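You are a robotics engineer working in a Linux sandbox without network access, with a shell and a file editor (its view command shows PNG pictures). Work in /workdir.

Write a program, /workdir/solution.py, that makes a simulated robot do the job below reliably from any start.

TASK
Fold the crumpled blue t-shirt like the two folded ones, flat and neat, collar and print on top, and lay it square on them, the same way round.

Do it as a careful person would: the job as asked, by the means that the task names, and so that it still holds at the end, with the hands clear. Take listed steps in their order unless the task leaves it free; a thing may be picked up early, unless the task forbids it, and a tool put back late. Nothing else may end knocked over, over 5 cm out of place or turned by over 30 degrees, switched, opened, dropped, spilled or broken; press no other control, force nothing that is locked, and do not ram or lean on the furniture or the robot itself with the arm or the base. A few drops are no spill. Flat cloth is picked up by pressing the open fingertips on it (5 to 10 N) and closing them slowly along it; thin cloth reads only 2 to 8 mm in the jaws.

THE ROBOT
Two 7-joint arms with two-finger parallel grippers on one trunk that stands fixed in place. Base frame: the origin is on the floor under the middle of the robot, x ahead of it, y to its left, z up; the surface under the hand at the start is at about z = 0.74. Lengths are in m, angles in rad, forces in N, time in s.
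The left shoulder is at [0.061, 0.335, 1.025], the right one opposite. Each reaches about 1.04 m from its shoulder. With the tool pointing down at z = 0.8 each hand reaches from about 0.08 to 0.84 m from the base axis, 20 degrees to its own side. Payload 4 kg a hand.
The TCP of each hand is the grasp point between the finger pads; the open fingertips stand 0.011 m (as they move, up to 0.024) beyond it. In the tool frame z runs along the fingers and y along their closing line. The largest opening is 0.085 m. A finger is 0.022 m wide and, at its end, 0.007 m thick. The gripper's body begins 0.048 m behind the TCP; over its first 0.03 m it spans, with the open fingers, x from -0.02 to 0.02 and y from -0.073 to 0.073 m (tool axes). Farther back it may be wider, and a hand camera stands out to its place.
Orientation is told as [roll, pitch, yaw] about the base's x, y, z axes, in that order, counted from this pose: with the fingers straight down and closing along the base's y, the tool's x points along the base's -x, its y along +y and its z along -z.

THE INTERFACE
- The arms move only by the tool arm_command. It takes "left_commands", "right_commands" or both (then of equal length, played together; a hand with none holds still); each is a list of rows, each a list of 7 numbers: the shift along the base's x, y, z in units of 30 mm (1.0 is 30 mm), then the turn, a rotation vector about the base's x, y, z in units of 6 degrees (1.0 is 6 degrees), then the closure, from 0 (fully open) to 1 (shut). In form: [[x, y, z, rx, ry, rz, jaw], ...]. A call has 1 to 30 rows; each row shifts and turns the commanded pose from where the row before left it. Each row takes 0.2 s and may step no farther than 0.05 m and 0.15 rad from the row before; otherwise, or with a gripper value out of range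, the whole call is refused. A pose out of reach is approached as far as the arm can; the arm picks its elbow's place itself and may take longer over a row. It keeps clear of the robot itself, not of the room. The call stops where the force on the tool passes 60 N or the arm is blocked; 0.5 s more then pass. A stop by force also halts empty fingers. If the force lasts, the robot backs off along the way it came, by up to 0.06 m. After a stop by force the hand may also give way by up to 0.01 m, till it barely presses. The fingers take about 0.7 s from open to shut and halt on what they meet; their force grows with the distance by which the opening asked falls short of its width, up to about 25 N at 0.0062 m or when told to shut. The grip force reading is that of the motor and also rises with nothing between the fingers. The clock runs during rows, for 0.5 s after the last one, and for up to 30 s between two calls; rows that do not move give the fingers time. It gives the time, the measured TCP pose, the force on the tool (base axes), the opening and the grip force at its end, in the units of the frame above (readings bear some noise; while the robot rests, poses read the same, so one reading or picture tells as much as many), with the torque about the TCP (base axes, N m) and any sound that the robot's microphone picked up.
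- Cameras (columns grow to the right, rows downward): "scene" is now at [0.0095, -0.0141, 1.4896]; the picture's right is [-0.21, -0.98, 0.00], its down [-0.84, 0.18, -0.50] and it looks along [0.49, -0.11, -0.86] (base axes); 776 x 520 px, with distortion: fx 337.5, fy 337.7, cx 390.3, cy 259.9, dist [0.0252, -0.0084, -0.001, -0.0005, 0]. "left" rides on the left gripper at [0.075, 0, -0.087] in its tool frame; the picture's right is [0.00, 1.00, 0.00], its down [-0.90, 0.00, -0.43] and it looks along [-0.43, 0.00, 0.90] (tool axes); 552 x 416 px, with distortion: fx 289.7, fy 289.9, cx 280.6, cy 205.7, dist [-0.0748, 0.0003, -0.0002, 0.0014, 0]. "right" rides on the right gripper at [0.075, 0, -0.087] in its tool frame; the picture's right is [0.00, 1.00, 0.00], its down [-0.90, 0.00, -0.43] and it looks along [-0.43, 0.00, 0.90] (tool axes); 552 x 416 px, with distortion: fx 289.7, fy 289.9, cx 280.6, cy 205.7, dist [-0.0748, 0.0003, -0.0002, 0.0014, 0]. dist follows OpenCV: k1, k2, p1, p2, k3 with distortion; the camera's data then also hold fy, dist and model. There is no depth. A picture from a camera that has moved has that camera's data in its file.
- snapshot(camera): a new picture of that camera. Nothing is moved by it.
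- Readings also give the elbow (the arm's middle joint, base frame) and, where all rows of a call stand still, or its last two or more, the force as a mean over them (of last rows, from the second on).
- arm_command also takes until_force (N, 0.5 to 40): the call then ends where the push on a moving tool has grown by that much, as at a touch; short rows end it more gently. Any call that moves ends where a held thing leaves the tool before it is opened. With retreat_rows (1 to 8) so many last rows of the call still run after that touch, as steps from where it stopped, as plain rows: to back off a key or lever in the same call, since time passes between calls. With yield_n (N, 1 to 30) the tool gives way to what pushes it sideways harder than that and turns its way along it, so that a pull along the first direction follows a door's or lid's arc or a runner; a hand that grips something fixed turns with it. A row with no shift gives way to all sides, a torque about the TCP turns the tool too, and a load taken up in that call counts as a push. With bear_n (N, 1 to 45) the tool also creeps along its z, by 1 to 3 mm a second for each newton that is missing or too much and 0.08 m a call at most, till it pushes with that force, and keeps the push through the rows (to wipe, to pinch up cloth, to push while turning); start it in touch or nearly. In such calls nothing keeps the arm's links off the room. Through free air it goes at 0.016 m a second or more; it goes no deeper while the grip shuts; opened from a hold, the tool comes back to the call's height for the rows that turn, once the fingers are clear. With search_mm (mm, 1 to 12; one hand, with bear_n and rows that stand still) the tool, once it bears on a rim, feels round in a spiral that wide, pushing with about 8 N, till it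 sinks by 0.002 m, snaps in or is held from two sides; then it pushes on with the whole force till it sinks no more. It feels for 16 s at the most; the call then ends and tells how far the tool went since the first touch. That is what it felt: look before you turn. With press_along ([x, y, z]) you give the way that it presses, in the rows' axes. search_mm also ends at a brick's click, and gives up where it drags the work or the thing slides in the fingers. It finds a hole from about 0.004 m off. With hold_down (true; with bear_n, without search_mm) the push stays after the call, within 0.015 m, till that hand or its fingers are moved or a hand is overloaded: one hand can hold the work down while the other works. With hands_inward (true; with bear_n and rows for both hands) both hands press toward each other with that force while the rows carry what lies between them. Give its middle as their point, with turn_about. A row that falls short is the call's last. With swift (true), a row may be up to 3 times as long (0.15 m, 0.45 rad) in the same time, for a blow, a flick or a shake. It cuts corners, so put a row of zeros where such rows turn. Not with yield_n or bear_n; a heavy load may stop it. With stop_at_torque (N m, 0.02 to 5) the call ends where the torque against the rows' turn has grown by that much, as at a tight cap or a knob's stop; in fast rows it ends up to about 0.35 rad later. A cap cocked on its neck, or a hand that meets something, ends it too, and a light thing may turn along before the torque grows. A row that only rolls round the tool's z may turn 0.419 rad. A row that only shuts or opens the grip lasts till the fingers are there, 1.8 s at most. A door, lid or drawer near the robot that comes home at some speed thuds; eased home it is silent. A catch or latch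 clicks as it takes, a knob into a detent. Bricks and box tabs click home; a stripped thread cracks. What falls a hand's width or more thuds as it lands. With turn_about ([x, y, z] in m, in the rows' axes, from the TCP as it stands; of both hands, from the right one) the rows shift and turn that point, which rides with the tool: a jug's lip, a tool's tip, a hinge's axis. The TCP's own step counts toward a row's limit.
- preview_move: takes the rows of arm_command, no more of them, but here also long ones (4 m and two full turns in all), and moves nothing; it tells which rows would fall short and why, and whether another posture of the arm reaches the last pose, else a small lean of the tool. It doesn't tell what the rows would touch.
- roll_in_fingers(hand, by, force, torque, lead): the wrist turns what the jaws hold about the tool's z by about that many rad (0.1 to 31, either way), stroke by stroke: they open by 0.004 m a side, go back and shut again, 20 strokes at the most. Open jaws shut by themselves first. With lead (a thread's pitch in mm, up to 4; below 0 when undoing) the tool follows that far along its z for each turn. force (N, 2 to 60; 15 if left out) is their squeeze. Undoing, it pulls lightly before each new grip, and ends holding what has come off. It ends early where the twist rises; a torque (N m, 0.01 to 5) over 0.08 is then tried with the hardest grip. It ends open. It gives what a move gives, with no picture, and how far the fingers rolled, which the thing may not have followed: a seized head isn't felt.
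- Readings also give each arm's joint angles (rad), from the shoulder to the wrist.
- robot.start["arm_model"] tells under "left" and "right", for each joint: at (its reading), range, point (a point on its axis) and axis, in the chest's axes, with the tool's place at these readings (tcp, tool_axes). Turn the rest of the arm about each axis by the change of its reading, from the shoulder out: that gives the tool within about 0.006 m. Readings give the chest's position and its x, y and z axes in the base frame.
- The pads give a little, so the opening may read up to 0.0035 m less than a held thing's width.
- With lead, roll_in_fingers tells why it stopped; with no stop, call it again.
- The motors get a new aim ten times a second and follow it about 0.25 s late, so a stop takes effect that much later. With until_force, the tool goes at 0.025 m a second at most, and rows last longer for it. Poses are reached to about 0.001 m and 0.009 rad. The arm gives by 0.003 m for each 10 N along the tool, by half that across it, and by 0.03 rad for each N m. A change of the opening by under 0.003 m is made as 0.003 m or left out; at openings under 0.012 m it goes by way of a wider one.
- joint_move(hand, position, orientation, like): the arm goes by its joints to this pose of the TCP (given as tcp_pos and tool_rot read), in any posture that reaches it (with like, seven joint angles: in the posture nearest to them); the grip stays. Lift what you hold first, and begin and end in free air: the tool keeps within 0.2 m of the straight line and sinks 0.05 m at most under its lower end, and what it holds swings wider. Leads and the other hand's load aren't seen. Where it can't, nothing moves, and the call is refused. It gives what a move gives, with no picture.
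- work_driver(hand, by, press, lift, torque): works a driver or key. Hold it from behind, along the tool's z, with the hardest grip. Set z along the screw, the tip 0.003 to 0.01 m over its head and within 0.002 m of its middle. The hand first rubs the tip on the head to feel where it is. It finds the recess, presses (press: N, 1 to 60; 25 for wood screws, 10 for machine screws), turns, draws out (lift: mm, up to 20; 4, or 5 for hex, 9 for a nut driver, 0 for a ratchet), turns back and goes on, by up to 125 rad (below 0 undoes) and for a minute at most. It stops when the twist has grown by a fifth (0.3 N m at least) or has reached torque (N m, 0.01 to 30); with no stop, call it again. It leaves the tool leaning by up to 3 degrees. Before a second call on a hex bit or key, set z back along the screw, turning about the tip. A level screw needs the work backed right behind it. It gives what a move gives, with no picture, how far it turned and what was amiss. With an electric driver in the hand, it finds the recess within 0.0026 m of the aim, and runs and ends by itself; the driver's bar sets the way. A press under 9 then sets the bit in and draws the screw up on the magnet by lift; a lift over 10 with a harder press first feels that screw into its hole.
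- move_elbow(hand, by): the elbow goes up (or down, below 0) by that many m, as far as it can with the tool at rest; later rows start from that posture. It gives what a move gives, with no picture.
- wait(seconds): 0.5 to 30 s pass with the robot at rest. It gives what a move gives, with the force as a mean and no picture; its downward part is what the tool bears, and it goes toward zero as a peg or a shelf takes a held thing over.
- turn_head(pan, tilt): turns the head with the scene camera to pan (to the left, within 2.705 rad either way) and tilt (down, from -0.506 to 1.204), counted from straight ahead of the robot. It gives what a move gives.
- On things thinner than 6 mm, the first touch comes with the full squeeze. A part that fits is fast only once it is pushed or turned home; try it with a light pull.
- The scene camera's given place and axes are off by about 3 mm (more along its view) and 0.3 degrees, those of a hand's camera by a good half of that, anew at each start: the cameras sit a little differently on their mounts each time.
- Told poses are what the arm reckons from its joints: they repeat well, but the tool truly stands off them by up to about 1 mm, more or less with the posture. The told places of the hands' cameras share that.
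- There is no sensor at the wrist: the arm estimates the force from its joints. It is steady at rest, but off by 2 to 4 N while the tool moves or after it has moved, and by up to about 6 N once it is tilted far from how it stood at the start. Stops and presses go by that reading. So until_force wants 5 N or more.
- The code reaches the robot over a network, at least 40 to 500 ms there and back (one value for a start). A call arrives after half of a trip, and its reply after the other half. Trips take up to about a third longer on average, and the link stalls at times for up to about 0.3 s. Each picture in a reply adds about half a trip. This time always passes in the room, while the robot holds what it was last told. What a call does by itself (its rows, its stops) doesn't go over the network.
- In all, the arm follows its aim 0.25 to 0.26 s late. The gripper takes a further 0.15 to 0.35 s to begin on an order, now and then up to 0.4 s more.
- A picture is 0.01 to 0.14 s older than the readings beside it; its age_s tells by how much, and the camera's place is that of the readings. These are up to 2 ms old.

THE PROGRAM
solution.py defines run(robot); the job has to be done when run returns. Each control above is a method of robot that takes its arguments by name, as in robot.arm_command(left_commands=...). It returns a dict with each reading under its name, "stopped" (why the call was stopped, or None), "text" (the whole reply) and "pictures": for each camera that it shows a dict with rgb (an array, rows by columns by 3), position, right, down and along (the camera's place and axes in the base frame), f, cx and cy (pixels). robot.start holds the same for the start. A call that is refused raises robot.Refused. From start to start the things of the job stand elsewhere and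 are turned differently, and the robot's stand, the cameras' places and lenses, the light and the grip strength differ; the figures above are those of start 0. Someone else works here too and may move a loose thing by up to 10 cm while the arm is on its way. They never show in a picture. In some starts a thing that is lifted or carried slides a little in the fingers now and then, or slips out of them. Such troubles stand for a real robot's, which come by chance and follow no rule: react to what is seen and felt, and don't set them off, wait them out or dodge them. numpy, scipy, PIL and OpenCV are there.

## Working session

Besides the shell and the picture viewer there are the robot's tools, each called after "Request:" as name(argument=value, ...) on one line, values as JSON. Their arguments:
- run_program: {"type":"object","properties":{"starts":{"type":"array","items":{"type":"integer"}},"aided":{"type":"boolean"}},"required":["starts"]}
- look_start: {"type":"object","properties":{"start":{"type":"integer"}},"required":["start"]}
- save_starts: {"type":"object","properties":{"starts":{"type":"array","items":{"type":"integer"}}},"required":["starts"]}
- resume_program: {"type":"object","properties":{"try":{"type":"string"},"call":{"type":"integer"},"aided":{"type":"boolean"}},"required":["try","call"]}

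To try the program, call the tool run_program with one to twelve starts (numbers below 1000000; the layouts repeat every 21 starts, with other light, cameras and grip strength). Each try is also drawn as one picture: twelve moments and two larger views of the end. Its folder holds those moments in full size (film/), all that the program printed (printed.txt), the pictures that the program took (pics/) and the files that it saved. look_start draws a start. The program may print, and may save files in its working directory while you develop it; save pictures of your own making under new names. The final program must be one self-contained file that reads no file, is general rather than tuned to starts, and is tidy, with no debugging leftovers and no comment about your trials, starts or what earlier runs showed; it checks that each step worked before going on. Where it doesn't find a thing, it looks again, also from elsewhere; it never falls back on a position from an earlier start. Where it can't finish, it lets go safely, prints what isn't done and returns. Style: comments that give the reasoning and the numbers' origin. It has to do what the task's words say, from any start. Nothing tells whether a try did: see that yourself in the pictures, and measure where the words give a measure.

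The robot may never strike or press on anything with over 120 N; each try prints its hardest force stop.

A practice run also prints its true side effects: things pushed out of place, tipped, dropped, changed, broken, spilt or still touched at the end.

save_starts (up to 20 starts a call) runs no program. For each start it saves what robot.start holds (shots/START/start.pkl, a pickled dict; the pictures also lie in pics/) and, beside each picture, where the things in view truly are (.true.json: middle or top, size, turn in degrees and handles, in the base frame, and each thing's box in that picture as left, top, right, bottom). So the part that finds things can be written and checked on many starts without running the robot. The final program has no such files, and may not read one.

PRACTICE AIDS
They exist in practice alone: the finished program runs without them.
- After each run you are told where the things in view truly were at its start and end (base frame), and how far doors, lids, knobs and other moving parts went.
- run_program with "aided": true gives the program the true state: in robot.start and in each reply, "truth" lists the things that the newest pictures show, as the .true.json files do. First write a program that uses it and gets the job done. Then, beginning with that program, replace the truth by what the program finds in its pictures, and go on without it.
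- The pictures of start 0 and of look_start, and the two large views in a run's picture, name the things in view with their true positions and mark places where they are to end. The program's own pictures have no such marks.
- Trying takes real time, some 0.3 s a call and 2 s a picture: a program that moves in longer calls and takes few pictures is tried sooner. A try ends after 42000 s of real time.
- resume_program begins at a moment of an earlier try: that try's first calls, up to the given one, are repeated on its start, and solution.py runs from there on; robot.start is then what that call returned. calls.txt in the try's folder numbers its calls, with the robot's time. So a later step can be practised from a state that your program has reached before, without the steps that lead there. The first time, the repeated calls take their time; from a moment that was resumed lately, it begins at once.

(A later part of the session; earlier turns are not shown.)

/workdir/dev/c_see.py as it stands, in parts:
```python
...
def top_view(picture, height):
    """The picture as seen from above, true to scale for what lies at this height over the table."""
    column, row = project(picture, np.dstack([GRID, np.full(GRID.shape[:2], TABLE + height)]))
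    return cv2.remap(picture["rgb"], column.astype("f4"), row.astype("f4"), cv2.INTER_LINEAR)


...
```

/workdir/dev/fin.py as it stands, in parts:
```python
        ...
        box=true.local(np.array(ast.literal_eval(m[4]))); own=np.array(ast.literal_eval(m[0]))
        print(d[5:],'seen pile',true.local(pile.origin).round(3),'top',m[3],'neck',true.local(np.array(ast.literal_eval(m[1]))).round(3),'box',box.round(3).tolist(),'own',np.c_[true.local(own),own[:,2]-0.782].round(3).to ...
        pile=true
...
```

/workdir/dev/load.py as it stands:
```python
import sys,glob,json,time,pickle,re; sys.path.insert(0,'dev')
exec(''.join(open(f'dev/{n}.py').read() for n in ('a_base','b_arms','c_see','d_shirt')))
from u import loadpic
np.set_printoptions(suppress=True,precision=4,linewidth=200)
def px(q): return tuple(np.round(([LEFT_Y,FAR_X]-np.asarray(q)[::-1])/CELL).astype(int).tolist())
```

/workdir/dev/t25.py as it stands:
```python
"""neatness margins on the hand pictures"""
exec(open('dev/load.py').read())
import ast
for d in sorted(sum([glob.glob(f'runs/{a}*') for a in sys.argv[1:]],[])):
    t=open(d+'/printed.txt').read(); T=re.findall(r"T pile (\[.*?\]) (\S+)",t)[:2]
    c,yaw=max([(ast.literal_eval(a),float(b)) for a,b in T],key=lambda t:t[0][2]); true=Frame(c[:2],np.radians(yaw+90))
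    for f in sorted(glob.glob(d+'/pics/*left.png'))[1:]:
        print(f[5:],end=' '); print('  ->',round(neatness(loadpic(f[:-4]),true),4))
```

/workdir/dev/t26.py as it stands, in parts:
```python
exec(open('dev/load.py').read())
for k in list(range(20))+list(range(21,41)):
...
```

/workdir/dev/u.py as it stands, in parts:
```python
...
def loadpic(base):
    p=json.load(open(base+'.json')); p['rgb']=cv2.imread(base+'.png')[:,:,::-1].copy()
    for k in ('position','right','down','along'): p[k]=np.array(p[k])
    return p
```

Request:
run_program(starts=[1,6,2,4], aided=true)

```text
start 1: the program ran to its end; ended at 349 s after 99 calls; force stops 0; side effects: none; picture: runs/021_start1/film.png
truly, at the start (base frame, m): blue t-shirt middle [0.452, -0.089, 0.765], its own corners (two of the hem, then the upper outer ends) [[0.386, -0.1, 0.742], [0.454, -0.114, 0.767], [0.418, -0.012, 0.741], [0.442, -0.168, 0.741]], the middle of its top edge [0.512, -0.007, 0.741], 21% lying open; folded blue t-shirt middle [0.529, 0.222, 0.771], turned -100.0 degrees; folded blue t-shirt middle [0.525, 0.21, 0.75], turned -103.0 degrees
truly, at the end (base frame, m): blue t-shirt middle [0.527, 0.223, 0.796], its own corners (two of the hem, then the upper outer ends) [[0.63, 0.254, 0.783], [0.545, 0.165, 0.8], [0.567, 0.229, 0.787], [0.541, 0.198, 0.783]], the middle of its top edge [0.632, 0.193, 0.791], 29% lying open; folded blue t-shirt middle [0.529, 0.222, 0.771], turned -100.0 degrees; folded blue t-shirt middle [0.525, 0.21, 0.75], turned -103.0 degrees

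start 6: the program ran to its end; ended at 131 s after 37 calls; force stops 0; side effects: none; picture: runs/021_start6/film.png
truly, at the start (base frame, m): blue t-shirt middle [0.49, -0.108, 0.765], its own corners (two of the hem, then the upper outer ends) [[0.425, -0.123, 0.742], [0.494, -0.133, 0.767], [0.453, -0.034, 0.741], [0.484, -0.188, 0.741]], the middle of its top edge [0.546, -0.023, 0.741], 21% lying open; folded blue t-shirt middle [0.516, 0.215, 0.771], turned -114.0 degrees; folded blue t-shirt middle [0.51, 0.213, 0.75], turned -116.0 degrees
truly, at the end (base frame, m): blue t-shirt middle [0.503, 0.222, 0.794], its own corners (two of the hem, then the upper outer ends) [[0.571, 0.202, 0.783], [0.562, 0.116, 0.787], [0.543, 0.23, 0.798], [0.495, 0.185, 0.782]], the middle of its top edge [0.612, 0.179, 0.783], 30% lying open; folded blue t-shirt middle [0.516, 0.215, 0.771], turned -114.0 degrees; folded blue t-shirt middle [0.51, 0.213, 0.75], turned -116.0 degrees

start 2: the program ran to its end; ended at 112 s after 35 calls; force stops 0; side effects: none; picture: runs/021_start2/film.png
truly, at the start (base frame, m): blue t-shirt middle [0.54, -0.086, 0.765], its own corners (two of the hem, then the upper outer ends) [[0.478, -0.059, 0.742], [0.529, -0.108, 0.767], [0.552, -0.003, 0.741], [0.489, -0.147, 0.741]], the middle of its top edge [0.634, -0.048, 0.741], 20% lying open; folded blue t-shirt middle [0.528, 0.2, 0.771], turned -93.0 degrees; folded blue t-shirt middle [0.526, 0.188, 0.75], turned -96.0 degrees
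truly, at the end (base frame, m): blue t-shirt middle [0.512, 0.203, 0.796], its own corners (two of the hem, then the upper outer ends) [[0.556, 0.169, 0.79], [0.611, 0.141, 0.783], [0.552, 0.216, 0.791], [0.532, 0.165, 0.783]], the middle of its top edge [0.637, 0.185, 0.783], 29% lying open; folded blue t-shirt middle [0.528, 0.2, 0.771], turned -93.0 degrees; folded blue t-shirt middle [0.526, 0.188, 0.75], turned -96.0 degrees

start 4: the program ran to its end; ended at 911 s after 253 calls; force stops 0; side effects: none; picture: runs/021_start4/film.png
truly, at the start (base frame, m): blue t-shirt middle [0.563, -0.118, 0.765], its own corners (two of the hem, then the upper outer ends) [[0.497, -0.128, 0.742], [0.565, -0.143, 0.767], [0.53, -0.041, 0.741], [0.552, -0.197, 0.741]], the middle of its top edge [0.624, -0.037, 0.741], 21% lying open; folded blue t-shirt middle [0.715, 0.195, 0.771], turned -109.0 degrees; folded blue t-shirt middle [0.71, 0.19, 0.75], turned -112.0 degrees
truly, at the end (base frame, m): blue t-shirt middle [0.704, 0.206, 0.793], its own corners (two of the hem, then the upper outer ends) [[0.814, 0.213, 0.787], [0.766, 0.157, 0.791], [0.739, 0.235, 0.79], [0.716, 0.188, 0.783]], the middle of its top edge [0.805, 0.162, 0.786], 30% lying open; folded blue t-shirt middle [0.715, 0.195, 0.771], turned -109.0 degrees; folded blue t-shirt middle [0.71, 0.19, 0.75], turned -112.0 degrees
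```

```bash
cd /workdir && ls runs | tail -8 && for s in 1 4; do echo "=== $s"; grep -E "^(Setback|Not done|The shirt|packet|half|waist|side lay|span|pile [^n]|Refused)" runs/021_start$s/printed.txt | cut -c1-230; done; for s in 6 2; do echo "=== $s"; grep -E "^(Setback|Not done|The shirt|packet|half|waist|side lay|span|pile [^n]|Refused)" runs/021_start$s/printed.txt | cut -c1-230; done
```

```text
019_start0
019_start13
019_start19
019_start7
021_start1
021_start2
021_start4
021_start6
=== 1
pile [0.532 0.231] -9.886867036849345 front 0.19799999999999907 close (array([0.529, 0.223]), np.float64(-10.228428163688028))
span 0.44642734292087927
side lay -1.0 ink 128 span 0.2655131072377647
waist [[0.6517528092713234, -0.1428357127408219], [0.37176048884389556, -0.20721974197977883]] -77.0 seen [ 0.287  0.14   0.002  0.002  0.072 -0.001 -0.003] error 2.3
half [ 0.438 -0.045] -36.8 seen [ 0.076  0.005  0.223 -0.007  0.002  0.096  0.17   0.162] error 2.3 area 0.0763
Setback: a move was cut short
span 0.21323982552131465
span 0.22438978468189624
span 0.2692462827936805
span 0.49989775138531956
span 0.4901623474518165
side lay 1.0 ink 0 span 0.28075587435775035
side lay 1.0 ink 0 span 0.31424255036495047
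waist [[0.5339412066213021, -0.2619182248366417], [0.8123644943827666, -0.2176451050624548]] 99.0 seen [0.282 0.131 0.002 0.005 0.075 0.008 0.039] error 2.1
half [ 0.446 -0.019] -39.0 seen [ 0.088  0.005  0.234 -0.013  0.009  0.1    0.15   0.166] error 3.5 area 0.0769
packet u -0.117 0.11 v -0.103 0.102 wheel [0.01  0.007] margins [10 15 23 14 21 22 17 13 18 14]
The shirt is on the pile, with 10 mm to spare.
=== 4
pile [0.711 0.194] -19.08964870007458 front 0.39599999999999924 close (array([0.718, 0.194]), np.float64(-19.38876313513931))
span 0.46612699662667206
side lay -1.0 ink 189 span 0.2706053215415016
waist [[0.7352324658713916, -0.1377839775583147], [0.47977826856656036, -0.21944512581782186]] -72.3 seen [ 0.268  0.128  0.002  0.005  0.082 -0.005  0.027] error 2.9
half [ 0.476 -0.099] -29.2 seen [ 0.096  0.007  0.233 -0.025  0.013  0.082  0.161  0.152] error 10.2 area 0.0761
packet u -0.14 0.113 v -0.097 0.094 wheel [-0.003  0.004] margins [ 0 21 -1  2 24 20 22 12 25 14]
The shirt is on the pile, with -1 mm to spare.
Setback: the cloth is not in the fingers
span 0.3772433352892895
side lay -1.0 ink 341 span 0.30593940133695785
waist [[0.7831264530456521, -0.1753560096311514], [0.5057390339396068, -0.20463158468051543]] -84.0 seen [ 0.279  0.132  0.002  0.002  0.08   0.009 -0.029] error 0.5
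half [ 0.496 -0.084] -35.4 seen [ 0.104  0.001  0.232 -0.005  0.003  0.099  0.144  0.162] error 6.6 area 0.0753
Setback: a move was cut short
half [ 0.496 -0.084] -35.3 seen [ 0.105  0.001  0.232 -0.007  0.004  0.097  0.143  0.164] error 6.8 area 0.0754
Setback: a move was cut short
Setback: the cloth is not in the fingers
span 0.4480708184426695
span 0.2943349524531893
span 0.30003930931693196
span 0.3537330467068355
Setback: the cloth is not in the fingers
span 0.4520955827008251
side lay -1.0 ink 41 span 0.27576382949443135
side lay -1.0 ink 74 span 0.3045041489334493
side lay 1.0 ink 55 span 0.30349393242964623
span 0.483005177373888
span 0.33387425379665175
span 0.4471314876848867
side lay -1.0 ink 155 span 0.30659050020718775
side lay -1.0 ink 503 span 0.2965886968364722
side lay -1.0 ink 509 span 0.3130178535490519
span 0.4955873445350716
span 0.44658263889952726
span 0.4734321438223795
Setback: a move was cut short
span 0.34970481873611825
span 0.3332051788865271
side lay -1.0 ink 43 span 0.25886771765336625
side lay 1.0 ink 0 span 0.3012881894558363
waist [[0.6393969520077364, -0.24702977424240852], [0.9102804410020378, -0.21830866339555588]] 96.1 seen [ 0.272  0.128  0.002  0.005  0.076 -0.001  0.074] error 2.7
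half [ 0.509 -0.076] -41.1 seen [ 0.077  0.01   0.216  0.001 -0.002  0.101  0.163  0.156] error 5.3 area 0.0681
packet u -0.119 0.101 v -0.095 0.109 wheel [-0.002 -0.003] margins [ 9 22 20 11 11 21 24 14 10 15]
The shirt is on the pile, with 9 mm to spare.
=== 6
pile [0.516 0.217] -24.148008203675584 front 0.28799999999999915 close (array([0.519, 0.214]), np.float64(-23.396207802760408))
span 0.45014711087338527
side lay -1.0 ink 119 span 0.2801620278076746
waist [[0.6563013640089644, -0.12136496671606506], [0.3930221083195594, -0.2015100379919699]] -73.1 seen [ 0.275  0.135  0.002  0.002  0.075 -0.003  0.019] error 0.6
half [ 0.428 -0.072] -35.6 seen [ 0.081  0.007  0.224 -0.011  0.001  0.092  0.163  0.161] error 2.1 area 0.0762
packet u -0.126 0.104 v -0.1 0.099 wheel [-0.001  0.007] margins [15 18 14  8 15 19 19 14 20 11]
The shirt is on the pile, with 8 mm to spare.
=== 2
pile [0.526 0.2  ] -3.8738238773124385 front 0.29399999999999915 close (array([0.529, 0.201]), np.float64(-3.6588513620765712))
span 0.47298190467808854
side lay -1.0 ink 193 span 0.2832713358664978
waist [[0.6677645798916231, -0.14277857167931407], [0.3917338406292592, -0.2105860530610521]] -76.2 seen [ 0.284  0.135  0.002  0.003  0.078 -0.005  0.026] error 0.3
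half [ 0.431 -0.062] -36.3 seen [ 0.081  0.004  0.226 -0.011  0.001  0.094  0.174  0.16 ] error 2.3 area 0.0779
packet u -0.128 0.111 v -0.102 0.094 wheel [0.006 0.002] margins [15 19 12  5 21 21 17 13 25 12]
The shirt is on the pile, with 5 mm to spare.
```

```bash
cd /workdir && grep -v '^ *$' runs/021_start1/printed.txt | grep -v '^     T' | sed -n '1,140p' | cut -c1-260 | grep -n -B14 -A14 "cut short"
```

```text
66-#28 [1202s t=None] snapshot snapshot<work  
67-pile now (array([0.529, 0.223]), np.float64(-9.93795377300279))
68-half [ 0.438 -0.045] -36.8 seen [ 0.076  0.005  0.223 -0.007  0.002  0.096  0.17   0.162] error 2.3 area 0.0763
69-#29 [1524s t=115.3] arm_command call<play<pinch 13 
70-     l [ 0.388 -0.135  0.744] face -0.68 z 0.14,-0.11 F [1.5, 0.5, 9.1] o 0.0042 43.6 elb [0.34 0.14 1.28]
71-     r [ 0.517 -0.232  0.745] face -0.68 z -0.10,0.08 F [3.2, 1.5, 13.2] o 0.0065 19.4 elb [ 0.35 -0.26  1.32]
72-#30 [1608s t=118.9] arm_command call<play<fold_onto_pile 9 
73-     l [ 0.412 -0.099  1.149] face -0.68 z 0.16,-0.15 F [0.0, -0.5, -0.8] o 0.0042 43.3 elb [0.26 0.23 1.38]
74-     r [ 0.544 -0.206  1.15 ] face -0.68 z 0.07,0.08 F [0.9, 1.5, 1.0] o 0.0065 18.4 elb [ 0.22 -0.28  1.41]
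75-#31 [1613s t=None] snapshot snapshot<fold_onto_pile<advance<work  
76-pile now (array([0.529, 0.223]), np.float64(-9.852009013918492))
77-#32 [1677s t=122.2] arm_command call<play<fold_onto_pile 28 stopped in row 9 (left hand): the arm was blocked (upper arm on something outside); the commanded pose is now the measured one
78-     l [0.418 0.137 1.149] face -0.23 z -0.17,-0.17 F [1.4, 0.5, -0.5] o 0.0042 43.6 elb [0.23 0.38 1.41]
79-     r [0.58  0.102 1.15 ] face -0.28 z -0.02,0.60 F [0.8, 3.0, 0.8] o 0.0061 18.5 elb [ 0.31 -0.23  1.35]
80:Setback: a move was cut short
81-#33 [1782s t=128.7] arm_command call<park<clear 24 
82-     l [0.662 0.122 1.041] face 0.00 z 0.35,-0.00 F [-1.5, 0.3, -1.3] o 0.0399 0.1 elb [0.31 0.33 1.36]
83-     r [ 0.661 -0.403  1.023] face -0.01 z 0.35,-0.00 F [2.2, 1.4, 1.6] o 0.0399 0.1 elb [ 0.24 -0.34  1.4 ]
84-#34 [1785s t=None] snapshot snapshot<work  
85-pile now (array([0.529, 0.223]), np.float64(-9.89013250853167))
86-#35 [1857s t=134.4] arm_command call<play<pinch 12 
87-     r [ 0.595 -0.164  0.746] face 0.03 z 0.01,0.00 F [1.5, 0.6, 11.4] o 0.0034 44.6 elb [ 0.36 -0.22  1.29]
88-#36 [1919s t=138.6] arm_command call<play<take_ends 16 
89-     r [ 0.481 -0.412  0.901] face -0.00 z 0.00,-0.01 F [0.0, 1.8, 2.0] o 0.003 43.7 elb [ 0.23 -0.33  1.41]
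90-#37 [1925s t=None] snapshot snapshot<search<look<take_ends  
91-#38 [2007s t=143.1] arm_command call<play<pinch 15 
92-     l [ 0.374 -0.351  0.746] face -0.88 z 0.19,-0.24 F [-0.8, -0.3, 3.2] o 0.0076 29.8 elb [0.3  0.02 1.18]
93-#39 [2087s t=146.7] arm_command call<play<stretch_and_lay 13 
94-     l [ 0.421 -0.104  1.16 ] face -1.91 z 0.07,-0.16 F [0.3, -2.5, -0.8] o 0.0072 28.7 elb [0.3  0.21 1.35]
```

```bash
cd /workdir && grep -v '^ *$' runs/021_start4/printed.txt | grep -v '^     T' | cut -c1-260 | grep -n -B9 -A3 "Setback"
```

```text
96-     l [0.734 0.148 1.141] face -0.01 z 0.46,0.00 F [-1.1, 1.5, 1.0] o 0.0032 32.1 elb [0.31 0.28 1.36]
97-     r [ 0.659 -0.4    1.02 ] face -0.01 z 0.34,-0.01 F [0.1, -1.4, -0.8] o 0.0296 0.0 elb [ 0.26 -0.28  1.39]
98-#41 [1967s t=148.2] arm_command call<park<clear 23 
99-     l [0.661 0.119 1.039] face 0.00 z 0.35,0.00 F [0.9, 0.6, 0.9] o 0.0403 0.1 elb [0.28 0.28 1.38]
100-     r [ 0.66  -0.402  1.02 ] face -0.01 z 0.34,-0.01 F [-0.1, -1.4, -0.2] o 0.0397 0.0 elb [ 0.26 -0.28  1.39]
101-#42 [1969s t=None] snapshot snapshot<work  
102-pile now (array([0.719, 0.194]), np.float64(-18.899830313851496))
103-#43 [2032s t=153.2] arm_command call<play<pinch 12 
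104-     r [ 0.69  -0.133  0.743] face 0.02 z 0.00,-0.01 F [0.8, -0.9, 5.3] o 0.0 26.2 elb [ 0.4  -0.14  1.19]
105:Setback: the cloth is not in the fingers
106-#44 [2061s t=155.8] arm_command call<park<clear 5 
107-     l [0.661 0.122 1.04 ] face 0.00 z 0.35,0.00 F [-0.6, -0.1, 0.7] o 0.0403 0.0 elb [0.28 0.29 1.38]
108-     r [ 0.659 -0.4    1.02 ] face -0.01 z 0.34,-0.01 F [-1.0, -1.7, 0.9] o 0.04 0.1 elb [ 0.26 -0.28  1.39]
--
160-     l [0.661 0.12  1.039] face -0.00 z 0.35,0.01 F [-1.3, 0.3, -0.3] o 0.0299 0.1 elb [0.33 0.34 1.35]
161-     r [ 0.661 -0.399  1.021] face 0.01 z 0.34,0.00 F [-1.0, -1.7, 0.3] o 0.0304 0.1 elb [ 0.29 -0.22  1.36]
162-#65 [3190s t=None] snapshot snapshot<work  
163-pile now (array([0.719, 0.194]), np.float64(-18.64768921333004))
164-half [ 0.496 -0.084] -35.4 seen [ 0.104  0.001  0.232 -0.005  0.003  0.099  0.144  0.162] error 6.6 area 0.0753
165-#66 [3198s t=235.0] arm_command call<play<pinch 13 
166-     l [ 0.48  -0.131  0.835] face -0.55 z 0.18,-0.09 F [-0.7, 2.2, -0.1] o 0.0447 0.0 elb [0.38 0.19 1.27]
167-     r [ 0.579 -0.271  0.802] face -0.64 z -0.10,0.07 F [-0.1, 0.3, -0.4] o 0.0455 0.1 elb [ 0.36 -0.17  1.28]
168-     !! left hand out of reach, approached as far as the arm can: row 4 (row 4: the arm would meet the other arm; short by 0.061 m and 0.087 rad)
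169:Setback: a move was cut short
170-#67 [3218s t=242.7] arm_command call<park<clear 25 
171-     l [0.66  0.118 1.039] face 0.00 z 0.34,0.00 F [-0.5, 1.1, -0.1] o 0.04 0.0 elb [0.33 0.35 1.35]
172-     r [ 0.66  -0.4    1.019] face -0.00 z 0.34,0.00 F [-1.4, -0.7, 0.7] o 0.04 0.1 elb [ 0.25 -0.33  1.4 ]
--
178-     r [ 0.58  -0.27   0.744] face -0.66 z -0.09,0.08 F [-0.4, 0.1, 7.6] o 0.0041 31.9 elb [ 0.38 -0.25  1.28]
179-#70 [3506s t=256.1] arm_command call<play<fold_onto_pile 9 
180-     l [ 0.472 -0.14   1.151] face -0.66 z 0.24,-0.23 F [0.4, 0.5, -0.8] o 0.0041 31.6 elb [0.3  0.22 1.35]
181-     r [ 0.605 -0.241  1.151] face -0.65 z 0.16,0.08 F [0.3, 0.0, -1.1] o 0.0035 31.4 elb [ 0.25 -0.27  1.4 ]
182-#71 [3513s t=None] snapshot snapshot<fold_onto_pile<advance<work  
183-pile now (array([0.719, 0.194]), np.float64(-18.551875134348435))
184-#72 [3609s t=261.2] arm_command call<play<fold_onto_pile 28 stopped in row 12 (left hand): the arm was blocked (upper arm on something outside); the commanded pose is now the measured one
185-     l [0.601 0.135 1.132] face -0.37 z 0.15,-0.16 F [0.6, -0.7, 0.0] o 0.0041 32.2 elb [0.32 0.38 1.35]
186-     r [0.763 0.104 1.134] face -0.19 z 0.50,0.50 F [-3.1, -3.0, 1.0] o 0.0035 31.7 elb [ 0.31 -0.18  1.33]
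187:Setback: a move was cut short
188-#73 [3638s t=262.8] arm_command call<park<clear 24 stopped in row 2 (left hand): the arm was blocked (upper arm on something outside); the commanded pose is now the measured one
189-     l [0.601 0.131 1.134] face -0.39 z 0.18,-0.18 F [-0.4, -0.2, -0.9] o 0.0041 31.5 elb [0.32 0.38 1.36]
190-     r [0.763 0.103 1.135] face -0.19 z 0.51,0.50 F [-2.5, -2.7, 1.8] o 0.0035 31.6 elb [ 0.31 -0.18  1.33]
--
200-     r [ 0.66 -0.4   1.02] face -0.00 z 0.35,0.00 F [-0.8, -1.7, -0.1] o 0.0397 0.0 elb [ 0.24 -0.36  1.4 ]
201-#77 [3693s t=None] snapshot snapshot<work  
202-pile now None
203-#78 [3712s t=278.3] arm_command call<play<pinch 5 
204-     r [0.817 0.049 0.805] face 0.31 z 0.49,0.15 F [-1.6, -2.8, -0.2] o 0.0397 0.1 elb [ 0.39 -0.14  1.2 ]
205-#79 [3776s t=281.8] arm_command call<play<pinch 2 
206-     r [0.815 0.048 0.755] face 0.31 z 0.49,0.15 F [0.1, -1.8, 1.8] o 0.0397 0.0 elb [ 0.4  -0.14  1.18]
207-#80 [3958s t=290.1] arm_command call<play<pinch 8 
208-     r [0.817 0.051 0.748] face 0.31 z 0.49,0.16 F [-1.7, -1.5, 5.2] o 0.0 25.7 elb [ 0.4  -0.14  1.17]
209:Setback: the cloth is not in the fingers
210-#81 [3981s t=293.0] arm_command call<park<clear 6 
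211-     l [0.66 0.12 1.04] face -0.00 z 0.34,-0.00 F [-3.4, 0.2, -0.4] o 0.04 0.0 elb [0.26 0.25 1.39]
212-     r [ 0.661 -0.398  1.019] face 0.01 z 0.34,-0.00 F [-0.8, -1.4, 1.4] o 0.04 0.2 elb [ 0.24 -0.36  1.4 ]
--
293-     r [ 0.897 -0.387  0.78 ] face 0.24 z 0.46,0.15 F [-2.3, 0.4, 0.4] o 0.0032 31.6 elb [ 0.46 -0.33  1.16]
294-#117 [5865s t=402.7] arm_command call<play<open_up 4 
295-     l [ 0.896 -0.031  0.853] face -0.62 z 0.59,-0.28 F [0.6, 0.7, 0.6] o 0.0397 0.1 elb [0.43 0.2  1.18]
296-     r [ 0.896 -0.388  0.854] face 0.22 z 0.46,0.07 F [-1.7, -1.9, -1.0] o 0.0403 0.0 elb [ 0.45 -0.31  1.19]
297-#118 [5870s t=None] snapshot snapshot<work  
298-pile now (array([0.719, 0.194]), np.float64(-18.921192264135474))
299-#119 [6047s t=412.6] arm_command call<play<pinch 11 
300-     l [ 0.955 -0.107  0.75 ] face -0.37 z 0.79,-0.31 F [0.5, 0.2, 4.3] o 0.0 26.1 elb [0.42 0.12 1.04]
301-     r [ 0.934 -0.392  0.749] face -0.29 z 0.55,-0.16 F [-0.7, -1.2, 4.6] o 0.0029 31.9 elb [ 0.46 -0.24  1.1 ]
302:Setback: the cloth is not in the fingers
303-#120 [6109s t=417.5] arm_command call<park<clear 9 
304-     l [0.66  0.121 1.038] face 0.01 z 0.34,0.01 F [-0.8, -1.2, 0.4] o 0.04 0.1 elb [0.25 0.21 1.38]
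305-     r [ 0.661 -0.402  1.021] face -0.01 z 0.35,-0.00 F [-2.0, -0.3, -0.3] o 0.04 0.1 elb [ 0.28 -0.23  1.37]
--
526-     l [0.793 0.025 0.781] face -0.25 z 0.31,-0.08 F [-0.8, -0.3, 0.7] o 0.0032 31.5 elb [0.39 0.12 1.18]
527-     r [ 0.794 -0.445  0.781] face -0.21 z 0.16,-0.00 F [-0.8, 0.8, 0.1] o 0.0029 32.1 elb [ 0.45 -0.34  1.17]
528-#208 [12064s t=None] snapshot snapshot<search<look<open_up  
529-#209 [12109s t=750.7] arm_command call<play<open_up 4 
530-     l [0.792 0.028 0.855] face -0.25 z 0.32,-0.08 F [0.4, 0.1, 0.7] o 0.04 0.0 elb [0.38 0.13 1.2 ]
531-#210 [12114s t=None] snapshot snapshot<search<look<open_up  
532-#211 [12160s t=753.6] arm_command call<play<pinch 13 
533-     l [ 0.582 -0.268  0.805] face -0.12 z 0.45,-0.06 F [-0.9, -0.6, 0.7] o 0.04 0.0 elb [ 0.2  -0.04  1.16]
534-     !! left hand out of reach, approached as far as the arm can: row 4 (row 4: the arm would meet the other arm; short by 0.004 m and 0.0 rad)
535:Setback: a move was cut short
536-#212 [12303s t=762.4] arm_command call<park<clear 26 
537-     l [0.658 0.116 1.04 ] face 0.00 z 0.35,0.00 F [0.3, 1.5, 1.1] o 0.04 0.0 elb [0.24 0.21 1.38]
538-     r [ 0.661 -0.4    1.02 ] face -0.00 z 0.34,-0.01 F [-1.1, -0.4, 2.0] o 0.04 0.1 elb [ 0.26 -0.28  1.39]
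```

```bash
cd /workdir && python3 dev/t25.py 021; head -c 1500 runs/021_start1/calls.txt; cat dev/kin.py; cat dev/mont.py; ls runs/021_start4/pics/*.png | xargs -n1 basename | tr '\n' ' '
```

```text
021_start1/pics/008_left.png packet u -0.104 0.096 v -0.085 0.086 wheel [0.0022 0.002 ] margins [-4 23 15 14  7 22 15 14 17 13]
  -> -0.0037
021_start1/pics/121_left.png packet u -0.117 0.11 v -0.101 0.103 wheel [0.0101 0.009 ] margins [ 9 15 23 14 21 22 18 13 16 15]
  -> 0.0094
021_start2/pics/008_left.png packet u -0.103 0.096 v -0.089 0.083 wheel [0.0029 0.0014] margins [-5 22 13 14  7 21 20 13 13 13]
  -> -0.0047
021_start2/pics/045_left.png packet u -0.126 0.111 v -0.102 0.096 wheel [0.0068 0.0036] margins [16 18 13  6 21 21 18 13 24 12]
  -> 0.0057
021_start4/pics/008_left.png packet u -0.101 0.1 v -0.089 0.083 wheel [0.0043 0.0003] margins [-3 21 12 14 11 21 20 13 14 13]
  -> -0.0026
021_start4/pics/045_left.png packet u -0.137 0.117 v -0.098 0.094 wheel [0.0005 0.0041] margins [ 1 21  3  2 23 20 22 12 25 14]
  -> 0.0007
021_start4/pics/275_left.png packet u -0.116 0.105 v -0.096 0.109 wheel [ 0.0009 -0.0033] margins [ 9 22 23 11 15 20 24 13 10 15]
  -> 0.0088
021_start6/pics/008_left.png packet u -0.101 0.098 v -0.086 0.084 wheel [ 0.0045 -0.    ] margins [-5 21 12 14  8 21 17 14 15 13]
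  -> -0.0048
021_start6/pics/047_left.png packet u -0.124 0.108 v -0.099 0.099 wheel [0.0012 0.0073] margins [15 18 16  8 18 18 20 14 20 12]
  -> 0.008
1 9.0 s joint_move
2 18.2 s joint_move
3 19.5 s turn_head
4 19.7 s snapshot
5 21.8 s arm_command
6 22.0 s snapshot
7 23.7 s arm_command
8 24.1 s snapshot
9 27.2 s arm_command
10 30.6 s arm_command
11 38.3 s arm_command
12 43.1 s arm_command
13 43.3 s snapshot
14 48.5 s arm_command
15 51.6 s arm_command
16 53.8 s arm_command
17 58.5 s arm_command
18 58.7 s snapshot
19 61.1 s arm_command
20 61.4 s snapshot
21 70.6 s arm_command
22 77.5 s arm_command
23 81.2 s arm_command
24 81.4 s snapshot
25 90.8 s arm_command
26 97.9 s arm_command
27 101.5 s arm_command
28 101.7 s snapshot
29 115.3 s arm_command
30 118.9 s arm_command
31 119.1 s snapshot
32 122.2 s arm_command
33 128.7 s arm_command
34 128.9 s snapshot
35 134.4 s arm_command
36 138.6 s arm_command
37 138.8 s snapshot
38 143.1 s arm_command
39 146.7 s arm_command
40 148.4 s arm_command
41 152.5 s arm_command
42 152.7 s snapshot
43 155.0 s arm_command
44 155.2 s snapshot
45 160.9 s arm_command
46 166.3 s arm_command
47 168.8 s arm_command
48 172.0 s arm_command
49 172.2 s snapshot
50 175.0 s arm_command
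51 175.2 s snapshot
52 184.8 s arm_command
53 188.2 s arm_command
54 190.7 s arm_command
55 193.8 s arm_command
56 196.3 s arm_command
57 196.5 s snapshot
58 198.7 s arm_command
59 203.7 s arm_command
60 208.6 s arm_command
61 208.8 s snapshot
62 213.1 s arm_command
63 216.3 s arm_command
64 219.3 s arm_command
65 222.8 s arm_command
66 223.0 s snapshot
67 225.5 s arm_command
68 225.7 s snapshot
69 234.7 s arm_command
70 237.9 simport numpy as np, pickle
from scipy.spatial.transform import Rotation as R
DOWN=np.diag([-1.,1,-1])
def rot(a,t):
    K=np.array([[0,-a[2],a[1]],[a[2],0,-a[0]],[-a[1],a[0],0]]); return np.eye(3)+np.sin(t)*K+(1-np.cos(t))*K@K
class Arm:
    def __init__(s,m):
        s.at=np.array(m['at']); s.P=np.array(m['point'])+[0,0,1.025]; s.A=np.array(m['axis']); s.A/=np.linalg.norm(s.A,axis=1)[:,None]
        s.tcp=np.array(m['tcp'])+[0,0,1.025]; s.T=np.array(m['tool_axes']).T; s.rng=np.array(m['range']); s.q=s.at.copy()
    def fk(s,q):
        Rm=np.eye(3); t=np.zeros(3); P=[];A=[]
        for i in range(7):
            p=Rm@s.P[i]+t; a=Rm@s.A[i]; P.append(p); A.append(a)
            r=rot(a,q[i]-s.at[i]); Rm=r@Rm; t=r@(t-p)+p
        x=Rm@s.tcp+t; P=np.array(P); A=np.array(A)
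        return x,Rm@s.T,np.vstack([np.cross(A,x-P).T,A.T]),P
    def solve(s,q,x,T,W=np.ones(7),k=0,ref=None,n=6):
        q=q.copy()
        for i in range(n):
            p,Tm,J,_=s.fk(q); e=np.r_[x-p,R.from_matrix(T@Tm.T).as_rotvec()]
            Ji=(J*W).T@np.linalg.inv((J*W)@J.T+1e-5*np.eye(6))
            dq=Ji@e
            if k and i<1: dq+=(np.eye(7)-Ji@J)@(k*(ref(q) if callable(ref) else ref-q))
            dq*=min(1,0.3/max(np.abs(dq).max(),1e-9))
            q=np.clip(q+dq,s.rng[:,0],s.rng[:,1])
            if np.abs(e).max()<2e-4 and i: break
        return q
import sys,glob,cv2,numpy as np
# usage: mont.py cols scale files...
cols=int(sys.argv[1]); sc=float(sys.argv[2]); fs=sys.argv[3:]
ims=[]
for f in fs:
    im=cv2.imread(f); im=cv2.resize(im,None,fx=sc,fy=sc,interpolation=cv2.INTER_AREA if sc<1 else cv2.INTER_CUBIC)
    cv2.putText(im,f.replace('runs/','').replace('pics/',''),(4,14),0,0.45,(0,0,255),1); ims.append(im)
H=max(i.shape[0] for i in ims); W=max(i.shape[1] for i in ims); R=(len(ims)+cols-1)//cols
out=np.zeros((H*R,W*cols,3),'u1')
for k,i in enumerate(ims): out[k//cols*H:k//cols*H+i.shape[0],k%cols*W:k%cols*W+i.shape[1]]=i
cv2.imwrite('dev/m.jpg',out,[1,88])
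000_left.png 000_right.png 000_scene.png 006_scene.png 008_left.png 010_scene.png 014_scene.png 021_scene.png 023_scene.png 029_scene.png 035_scene.png 039_scene.png 043_scene.png 045_left.png 056_scene.png 059_scene.png 063_scene.png 069_scene.png 071_scene.png 078_scene.png 083_scene.png 086_scene.png 090_scene.png 097_scene.png 103_scene.png 109_scene.png 114_scene.png 116_scene.png 120_scene.png 125_scene.png 127_scene.png 132_scene.png 134_scene.png 140_scene.png 143_scene.png 146_scene.png 151_scene.png 153_scene.png 161_scene.png 165_scene.png 170_scene.png 173_scene.png 178_scene.png 180_scene.png 185_scene.png 187_scene.png 193_scene.png 197_scene.png 201_scene.png 205_scene.png 208_scene.png 213_scene.png 215_scene.png 220_scene.png 222_scene.png 226_scene.png 231_scene.png 233_scene.png 236_scene.png 239_scene.png 244_scene.png 246_scene.png 251_scene.png 253_scene.png 257_scene.png 261_scene.png 267_scene.png 270_scene.png 273_scene.png 275_left.png 
```

```bash
cd /workdir && python3 dev/fin.py 021
```

```text
Traceback (most recent call last):
  File "/workdir/dev/fin.py", line 17, in <module>
    box=true.local(np.array(ast.literal_eval(m[4]))); own=np.array(ast.literal_eval(m[0]))
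  File "<string>", line 86, in local
ValueError: operands could not be broadcast together with shapes (4,3) (2,) 
```

View /workdir/dev/m.jpg

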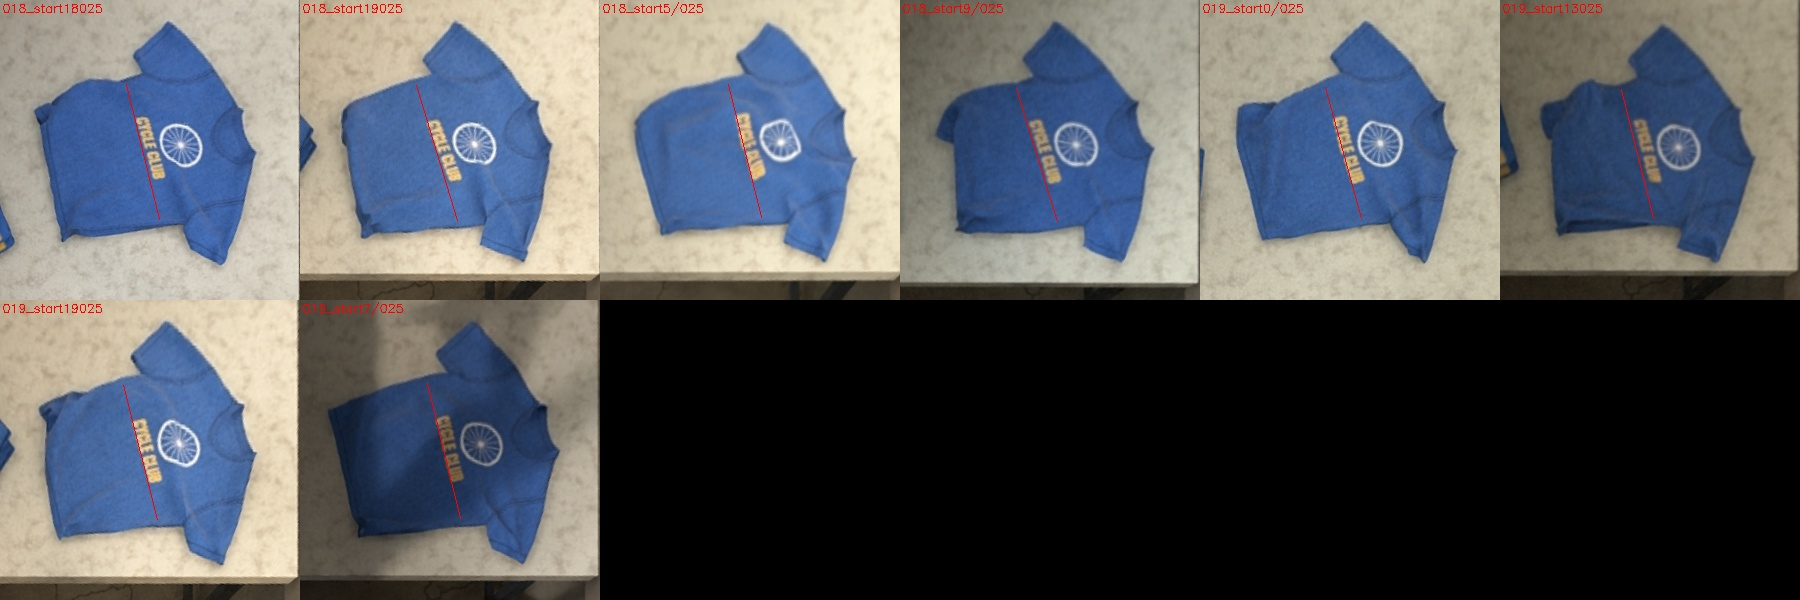

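```bash
cd /workdir && sed -i 's/box=true.local(np.array(ast.literal_eval(m\[4\])))/box=true.local(np.array(ast.literal_eval(m[4]))[:,:2])/; s/true.local(np.array(ast.literal_eval(m\[1\])))/true.local(np.array(ast.literal_eval(m[1]))[:2])/; s/true.local(own)/true.local(own[:,:2])/' dev/fin.py && python3 dev/fin.py 021
```

```text
021_start1 seen pile [0.002 0.01 ] top 0.824 neck [ 0.106 -0.011] box [[0.101, 0.096], [-0.087, 0.101], [-0.107, -0.084], [0.093, -0.09]] own [[0.094, 0.049, 0.001], [0.026, -0.053, 0.018], [0.036, 0.013, 0.005], [0.016, -0.022, 0.001]]
021_start2 seen pile [-0.002 -0.   ] top 0.835 neck [ 0.11  -0.009] box [[0.089, 0.092], [-0.112, 0.087], [-0.11, -0.087], [0.091, -0.092]] own [[0.03, -0.029, 0.008], [0.086, -0.055, 0.001], [0.023, 0.017, 0.009], [0.006, -0.035, 0.001]]
021_start4 seen pile [-0.003 -0.002] top 0.814 neck [ 0.096 -0.002] box [[0.078, 0.111], [-0.108, 0.102], [-0.113, -0.08], [0.085, -0.094]] own [[0.088, 0.049, 0.005], [0.061, -0.019, 0.009], [0.01, 0.046, 0.008], [0.003, -0.006, 0.001]]
021_start6 seen pile [-0.001  0.002] top 0.825 neck [0.102 0.006] box [[0.083, 0.098], [-0.115, 0.087], [-0.109, -0.086], [0.094, -0.093]] own [[0.056, 0.01, 0.001], [0.082, -0.072, 0.005], [0.019, 0.025, 0.016], [-0.007, -0.036, 0.0]]
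```

View /workdir/dev/m.jpg

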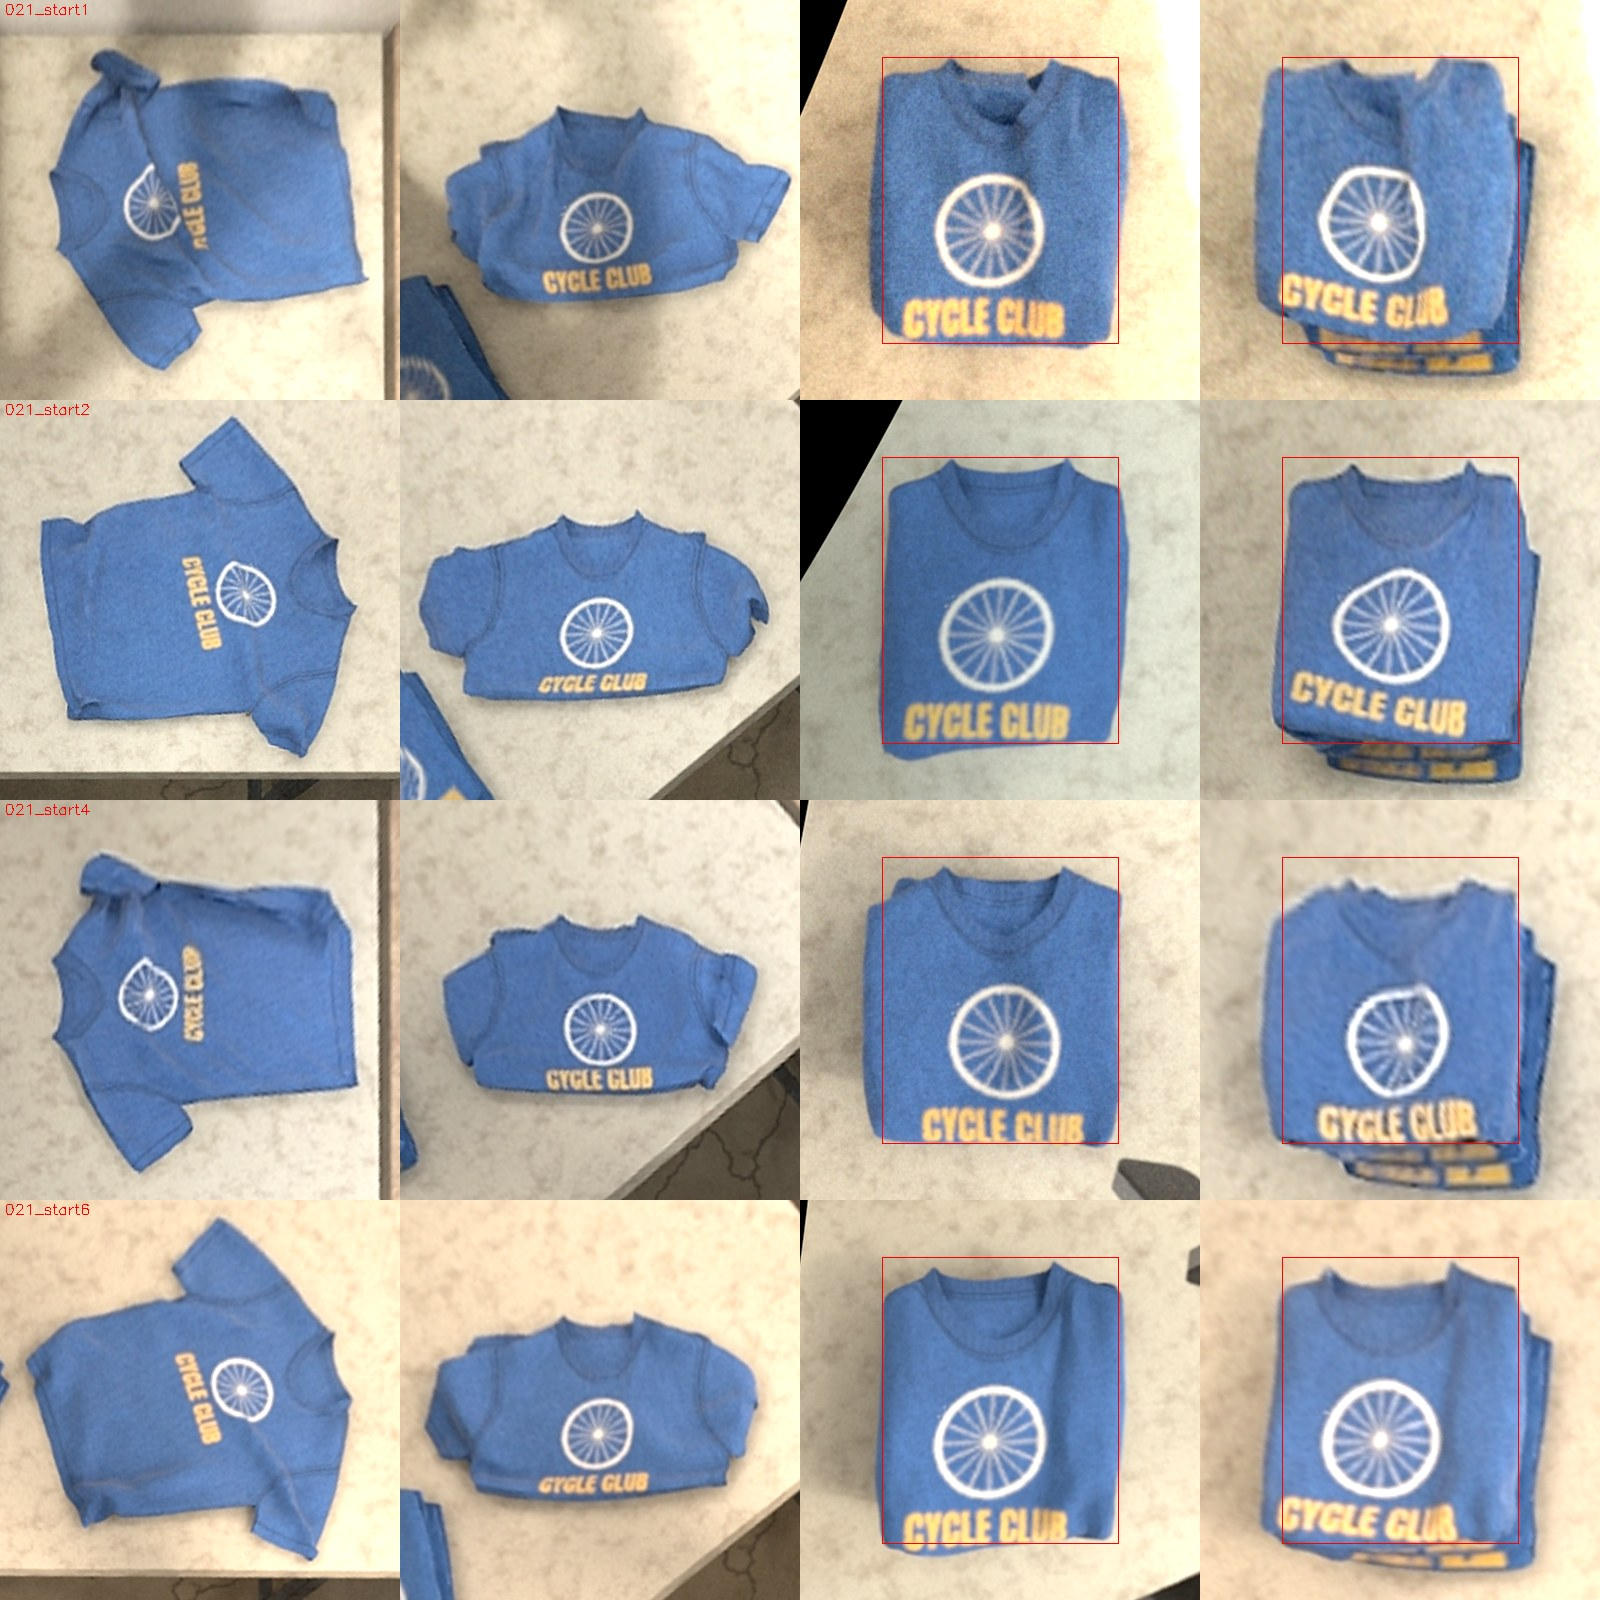

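```bash
cd /workdir && ls runs/021_start2/film; cat > dev/t27.py <<'EOF'
"""top views of all scene pictures of a run"""
exec(open('dev/load.py').read())
d=sys.argv[1]; a,b=int(sys.argv[2]),int(sys.argv[3]); ims=[]
for f in sorted(glob.glob(f'runs/{d}/pics/*scene.png')):
    n=int(f.split('/')[-1][:3])
    if not a<=n<=b: continue
    im=top_view(loadpic(f[:-4]),0.005)[60:500,100:520,::-1]; im=cv2.resize(im,None,fx=0.6,fy=0.6,interpolation=cv2.INTER_AREA)
    g=np.percentile(im,85); im=np.clip(im*(210/g),0,255).astype('u1'); cv2.putText(im,str(n),(2,14),0,0.5,(0,0,255)); ims.append(im)
while len(ims)%8: ims.append(ims[0]*0)
cv2.imwrite('dev/m.jpg',np.vstack([np.hstack(ims[i:i+8]) for i in range(0,len(ims),8)]),[1,85])
EOF
python3 dev/t27.py 021_start4 20 275; grep -v '^ *$' runs/021_start4/printed.txt | grep -E "^#|^side|^span|^Setb|^waist|^half" | awk '/snapshot/{printf "\n[pic %s] ", $1; next} /^#/{n=split($5,a,"<"); printf "%s ", a[n]; next} {printf "{%s} ", substr($0,1,28)}' | cut -c1-170; grep -n "snapshot" runs/021_start4/calls.txt | head -3
```

```text
00_0s.png
01_16s.png
02_21s.png
03_35s.png
04_49s.png
05_51s.png
06_60s.png
07_69s.png
08_85s.png
09_94s.png
10_105s.png
11_112s.png
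work work 
[pic #3] 
[pic #4] survey 
[pic #6] peek 
[pic #8] pinch take_ends 
[pic #11] pinch stretch_and_lay open_up {span 0.46612699662667206} stretch_and_lay 
[pic #16] open_up 
[pic #18] pinch {side lay -1.0 ink 189 span 0} lay_by_side lay_by_side 
[pic #22] {waist [[0.7352324658713916, } pinch halve halve 
[pic #26] {half [ 0.476 -0.099] -29.2 s} pinch fold_onto_pile 
[pic #29] fold_onto_pile fold_onto_pile 
[pic #32] lies_neatly 
[pic #34] peek pinch pinch pinch take_off_pile clear clear 
[pic #42] pinch {Setback: the cloth is not in} clear 
[pic #45] pinch take_ends 
[pic #48] pinch stretch_and_lay open_up {span 0.3772433352892895} stretch_and_lay 
[pic #53] open_up 
[pic #55] pinch pinch pinch {side lay -1.0 ink 341 span 0} lay_by_side lay_by_side 
[pic #61] {waist [[0.7831264530456521, } pinch halve halve 
[pic #65] {half [ 0.496 -0.084] -35.4 s} pinch {Setback: a move was cut shor} clear 
[pic #68] {half [ 0.496 -0.084] -35.3 s} pinch fold_onto_pile 
[pic #71] fold_onto_pile {Setback: a move was cut shor} clear clear clear clear 
[pic #77] pinch pinch pinch {Setback: the cloth is not in} clear 
[pic #82] pinch pinch pinch take_ends 
[pic #87] pinch stretch_and_lay open_up {span 0.4480708184426695} stretch_and_lay 
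[pic #92] open_up 
[pic #94] take_ends pinch take_ends 
[pic #98] pinch stretch_and_lay open_up {span 0.2943349524531893} stretch_and_lay 
[pic #103] open_up 
[pic #105] pinch stretch_and_lay open_up {span 0.30003930931693196} stretch_and_lay 
[pic #110] open_up 
[pic #112] pinch stretch_and_lay open_up {span 0.3537330467068355} stretch_and_lay open_up 
[pic #118] pinch {Setback: the cloth is not in} clear 
[pic #121] pinch take_ends 
[pic #124] pinch stretch_and_lay open_up {span 0.4520955827008251} stretch_and_lay 
[pic #129] open_up 
[pic #131] pinch pinch pinch {side lay -1.0 ink 41 span 0.} lay_by_side lay_by_side lay_by_side 
[pic #138] pinch {side lay -1.0 ink 74 span 0.} lay_by_side lay_by_side 
[pic #142] pinch {side lay 1.0 ink 55 span 0.3} lay_by_side lay_by_side lay_by_side 
[pic #147] pinch take_ends 
[pic #150] pinch stretch_and_lay open_up {span 0.483005177373888} stretch_and_lay 
[pic #155] open_up 
[pic #157] pinch stretch_and_lay open_up {span 0.33387425379665175} stretch_and_lay 
[pic #162] open_up 
[pic #164] pinch stretch_and_lay open_up {span 0.4471314876848867} stretch_and_lay open_up 
[pic #170] pinch {side lay -1.0 ink 155 span 0} lay_by_side lay_by_side 
[pic #174] pinch {side lay -1.0 ink 503 span 0} lay_by_side lay_by_side 
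[pic #178] pinch {side lay -1.0 ink 509 span 0} lay_by_side lay_by_side 
[pic #182] pinch take_ends 
[pic #185] pinch stretch_and_lay open_up {span 0.4955873445350716} stretch_and_lay 
[pic #190] open_up 
[pic #192] pinch stretch_and_lay open_up {span 0.44658263889952726} stretch_and_lay 
[pic #197] open_up 
[pic #199] take_ends pinch take_ends 
[pic #203] pinch stretch_and_lay open_up {span 0.4734321438223795} stretch_and_lay 
[pic #208] open_up 
[pic #210] pinch {Setback: a move was cut shor} clear 
[pic #213] pinch take_ends 
[pic #216] pinch stretch_and_lay open_up {span 0.34970481873611825} stretch_and_lay 
[pic #221] open_up 
[pic #223] pinch stretch_and_lay open_up {span 0.3332051788865271} stretch_and_lay 
[pic #228] open_up 
[pic #230] pinch {side lay -1.0 ink 43 span 0.} lay_by_side lay_by_side 
[pic #234] pinch {side lay 1.0 ink 0 span 0.30} lay_by_side lay_by_side 
[pic #238] {waist [[0.6393969520077364, } pinch halve halve halve halve 
[pic #244] {half [ 0.509 -0.076] -41.1 s} pinch fold_onto_pile 
[pic #247] fold_onto_pile fold_onto_pile 
[pic #250] lies_neatly 
[pic #252] peek 
4:4 18.5 s snapshot
6:6 20.8 s snapshot
8:8 23.0 s snapshot
```

View /workdir/dev/m.jpg

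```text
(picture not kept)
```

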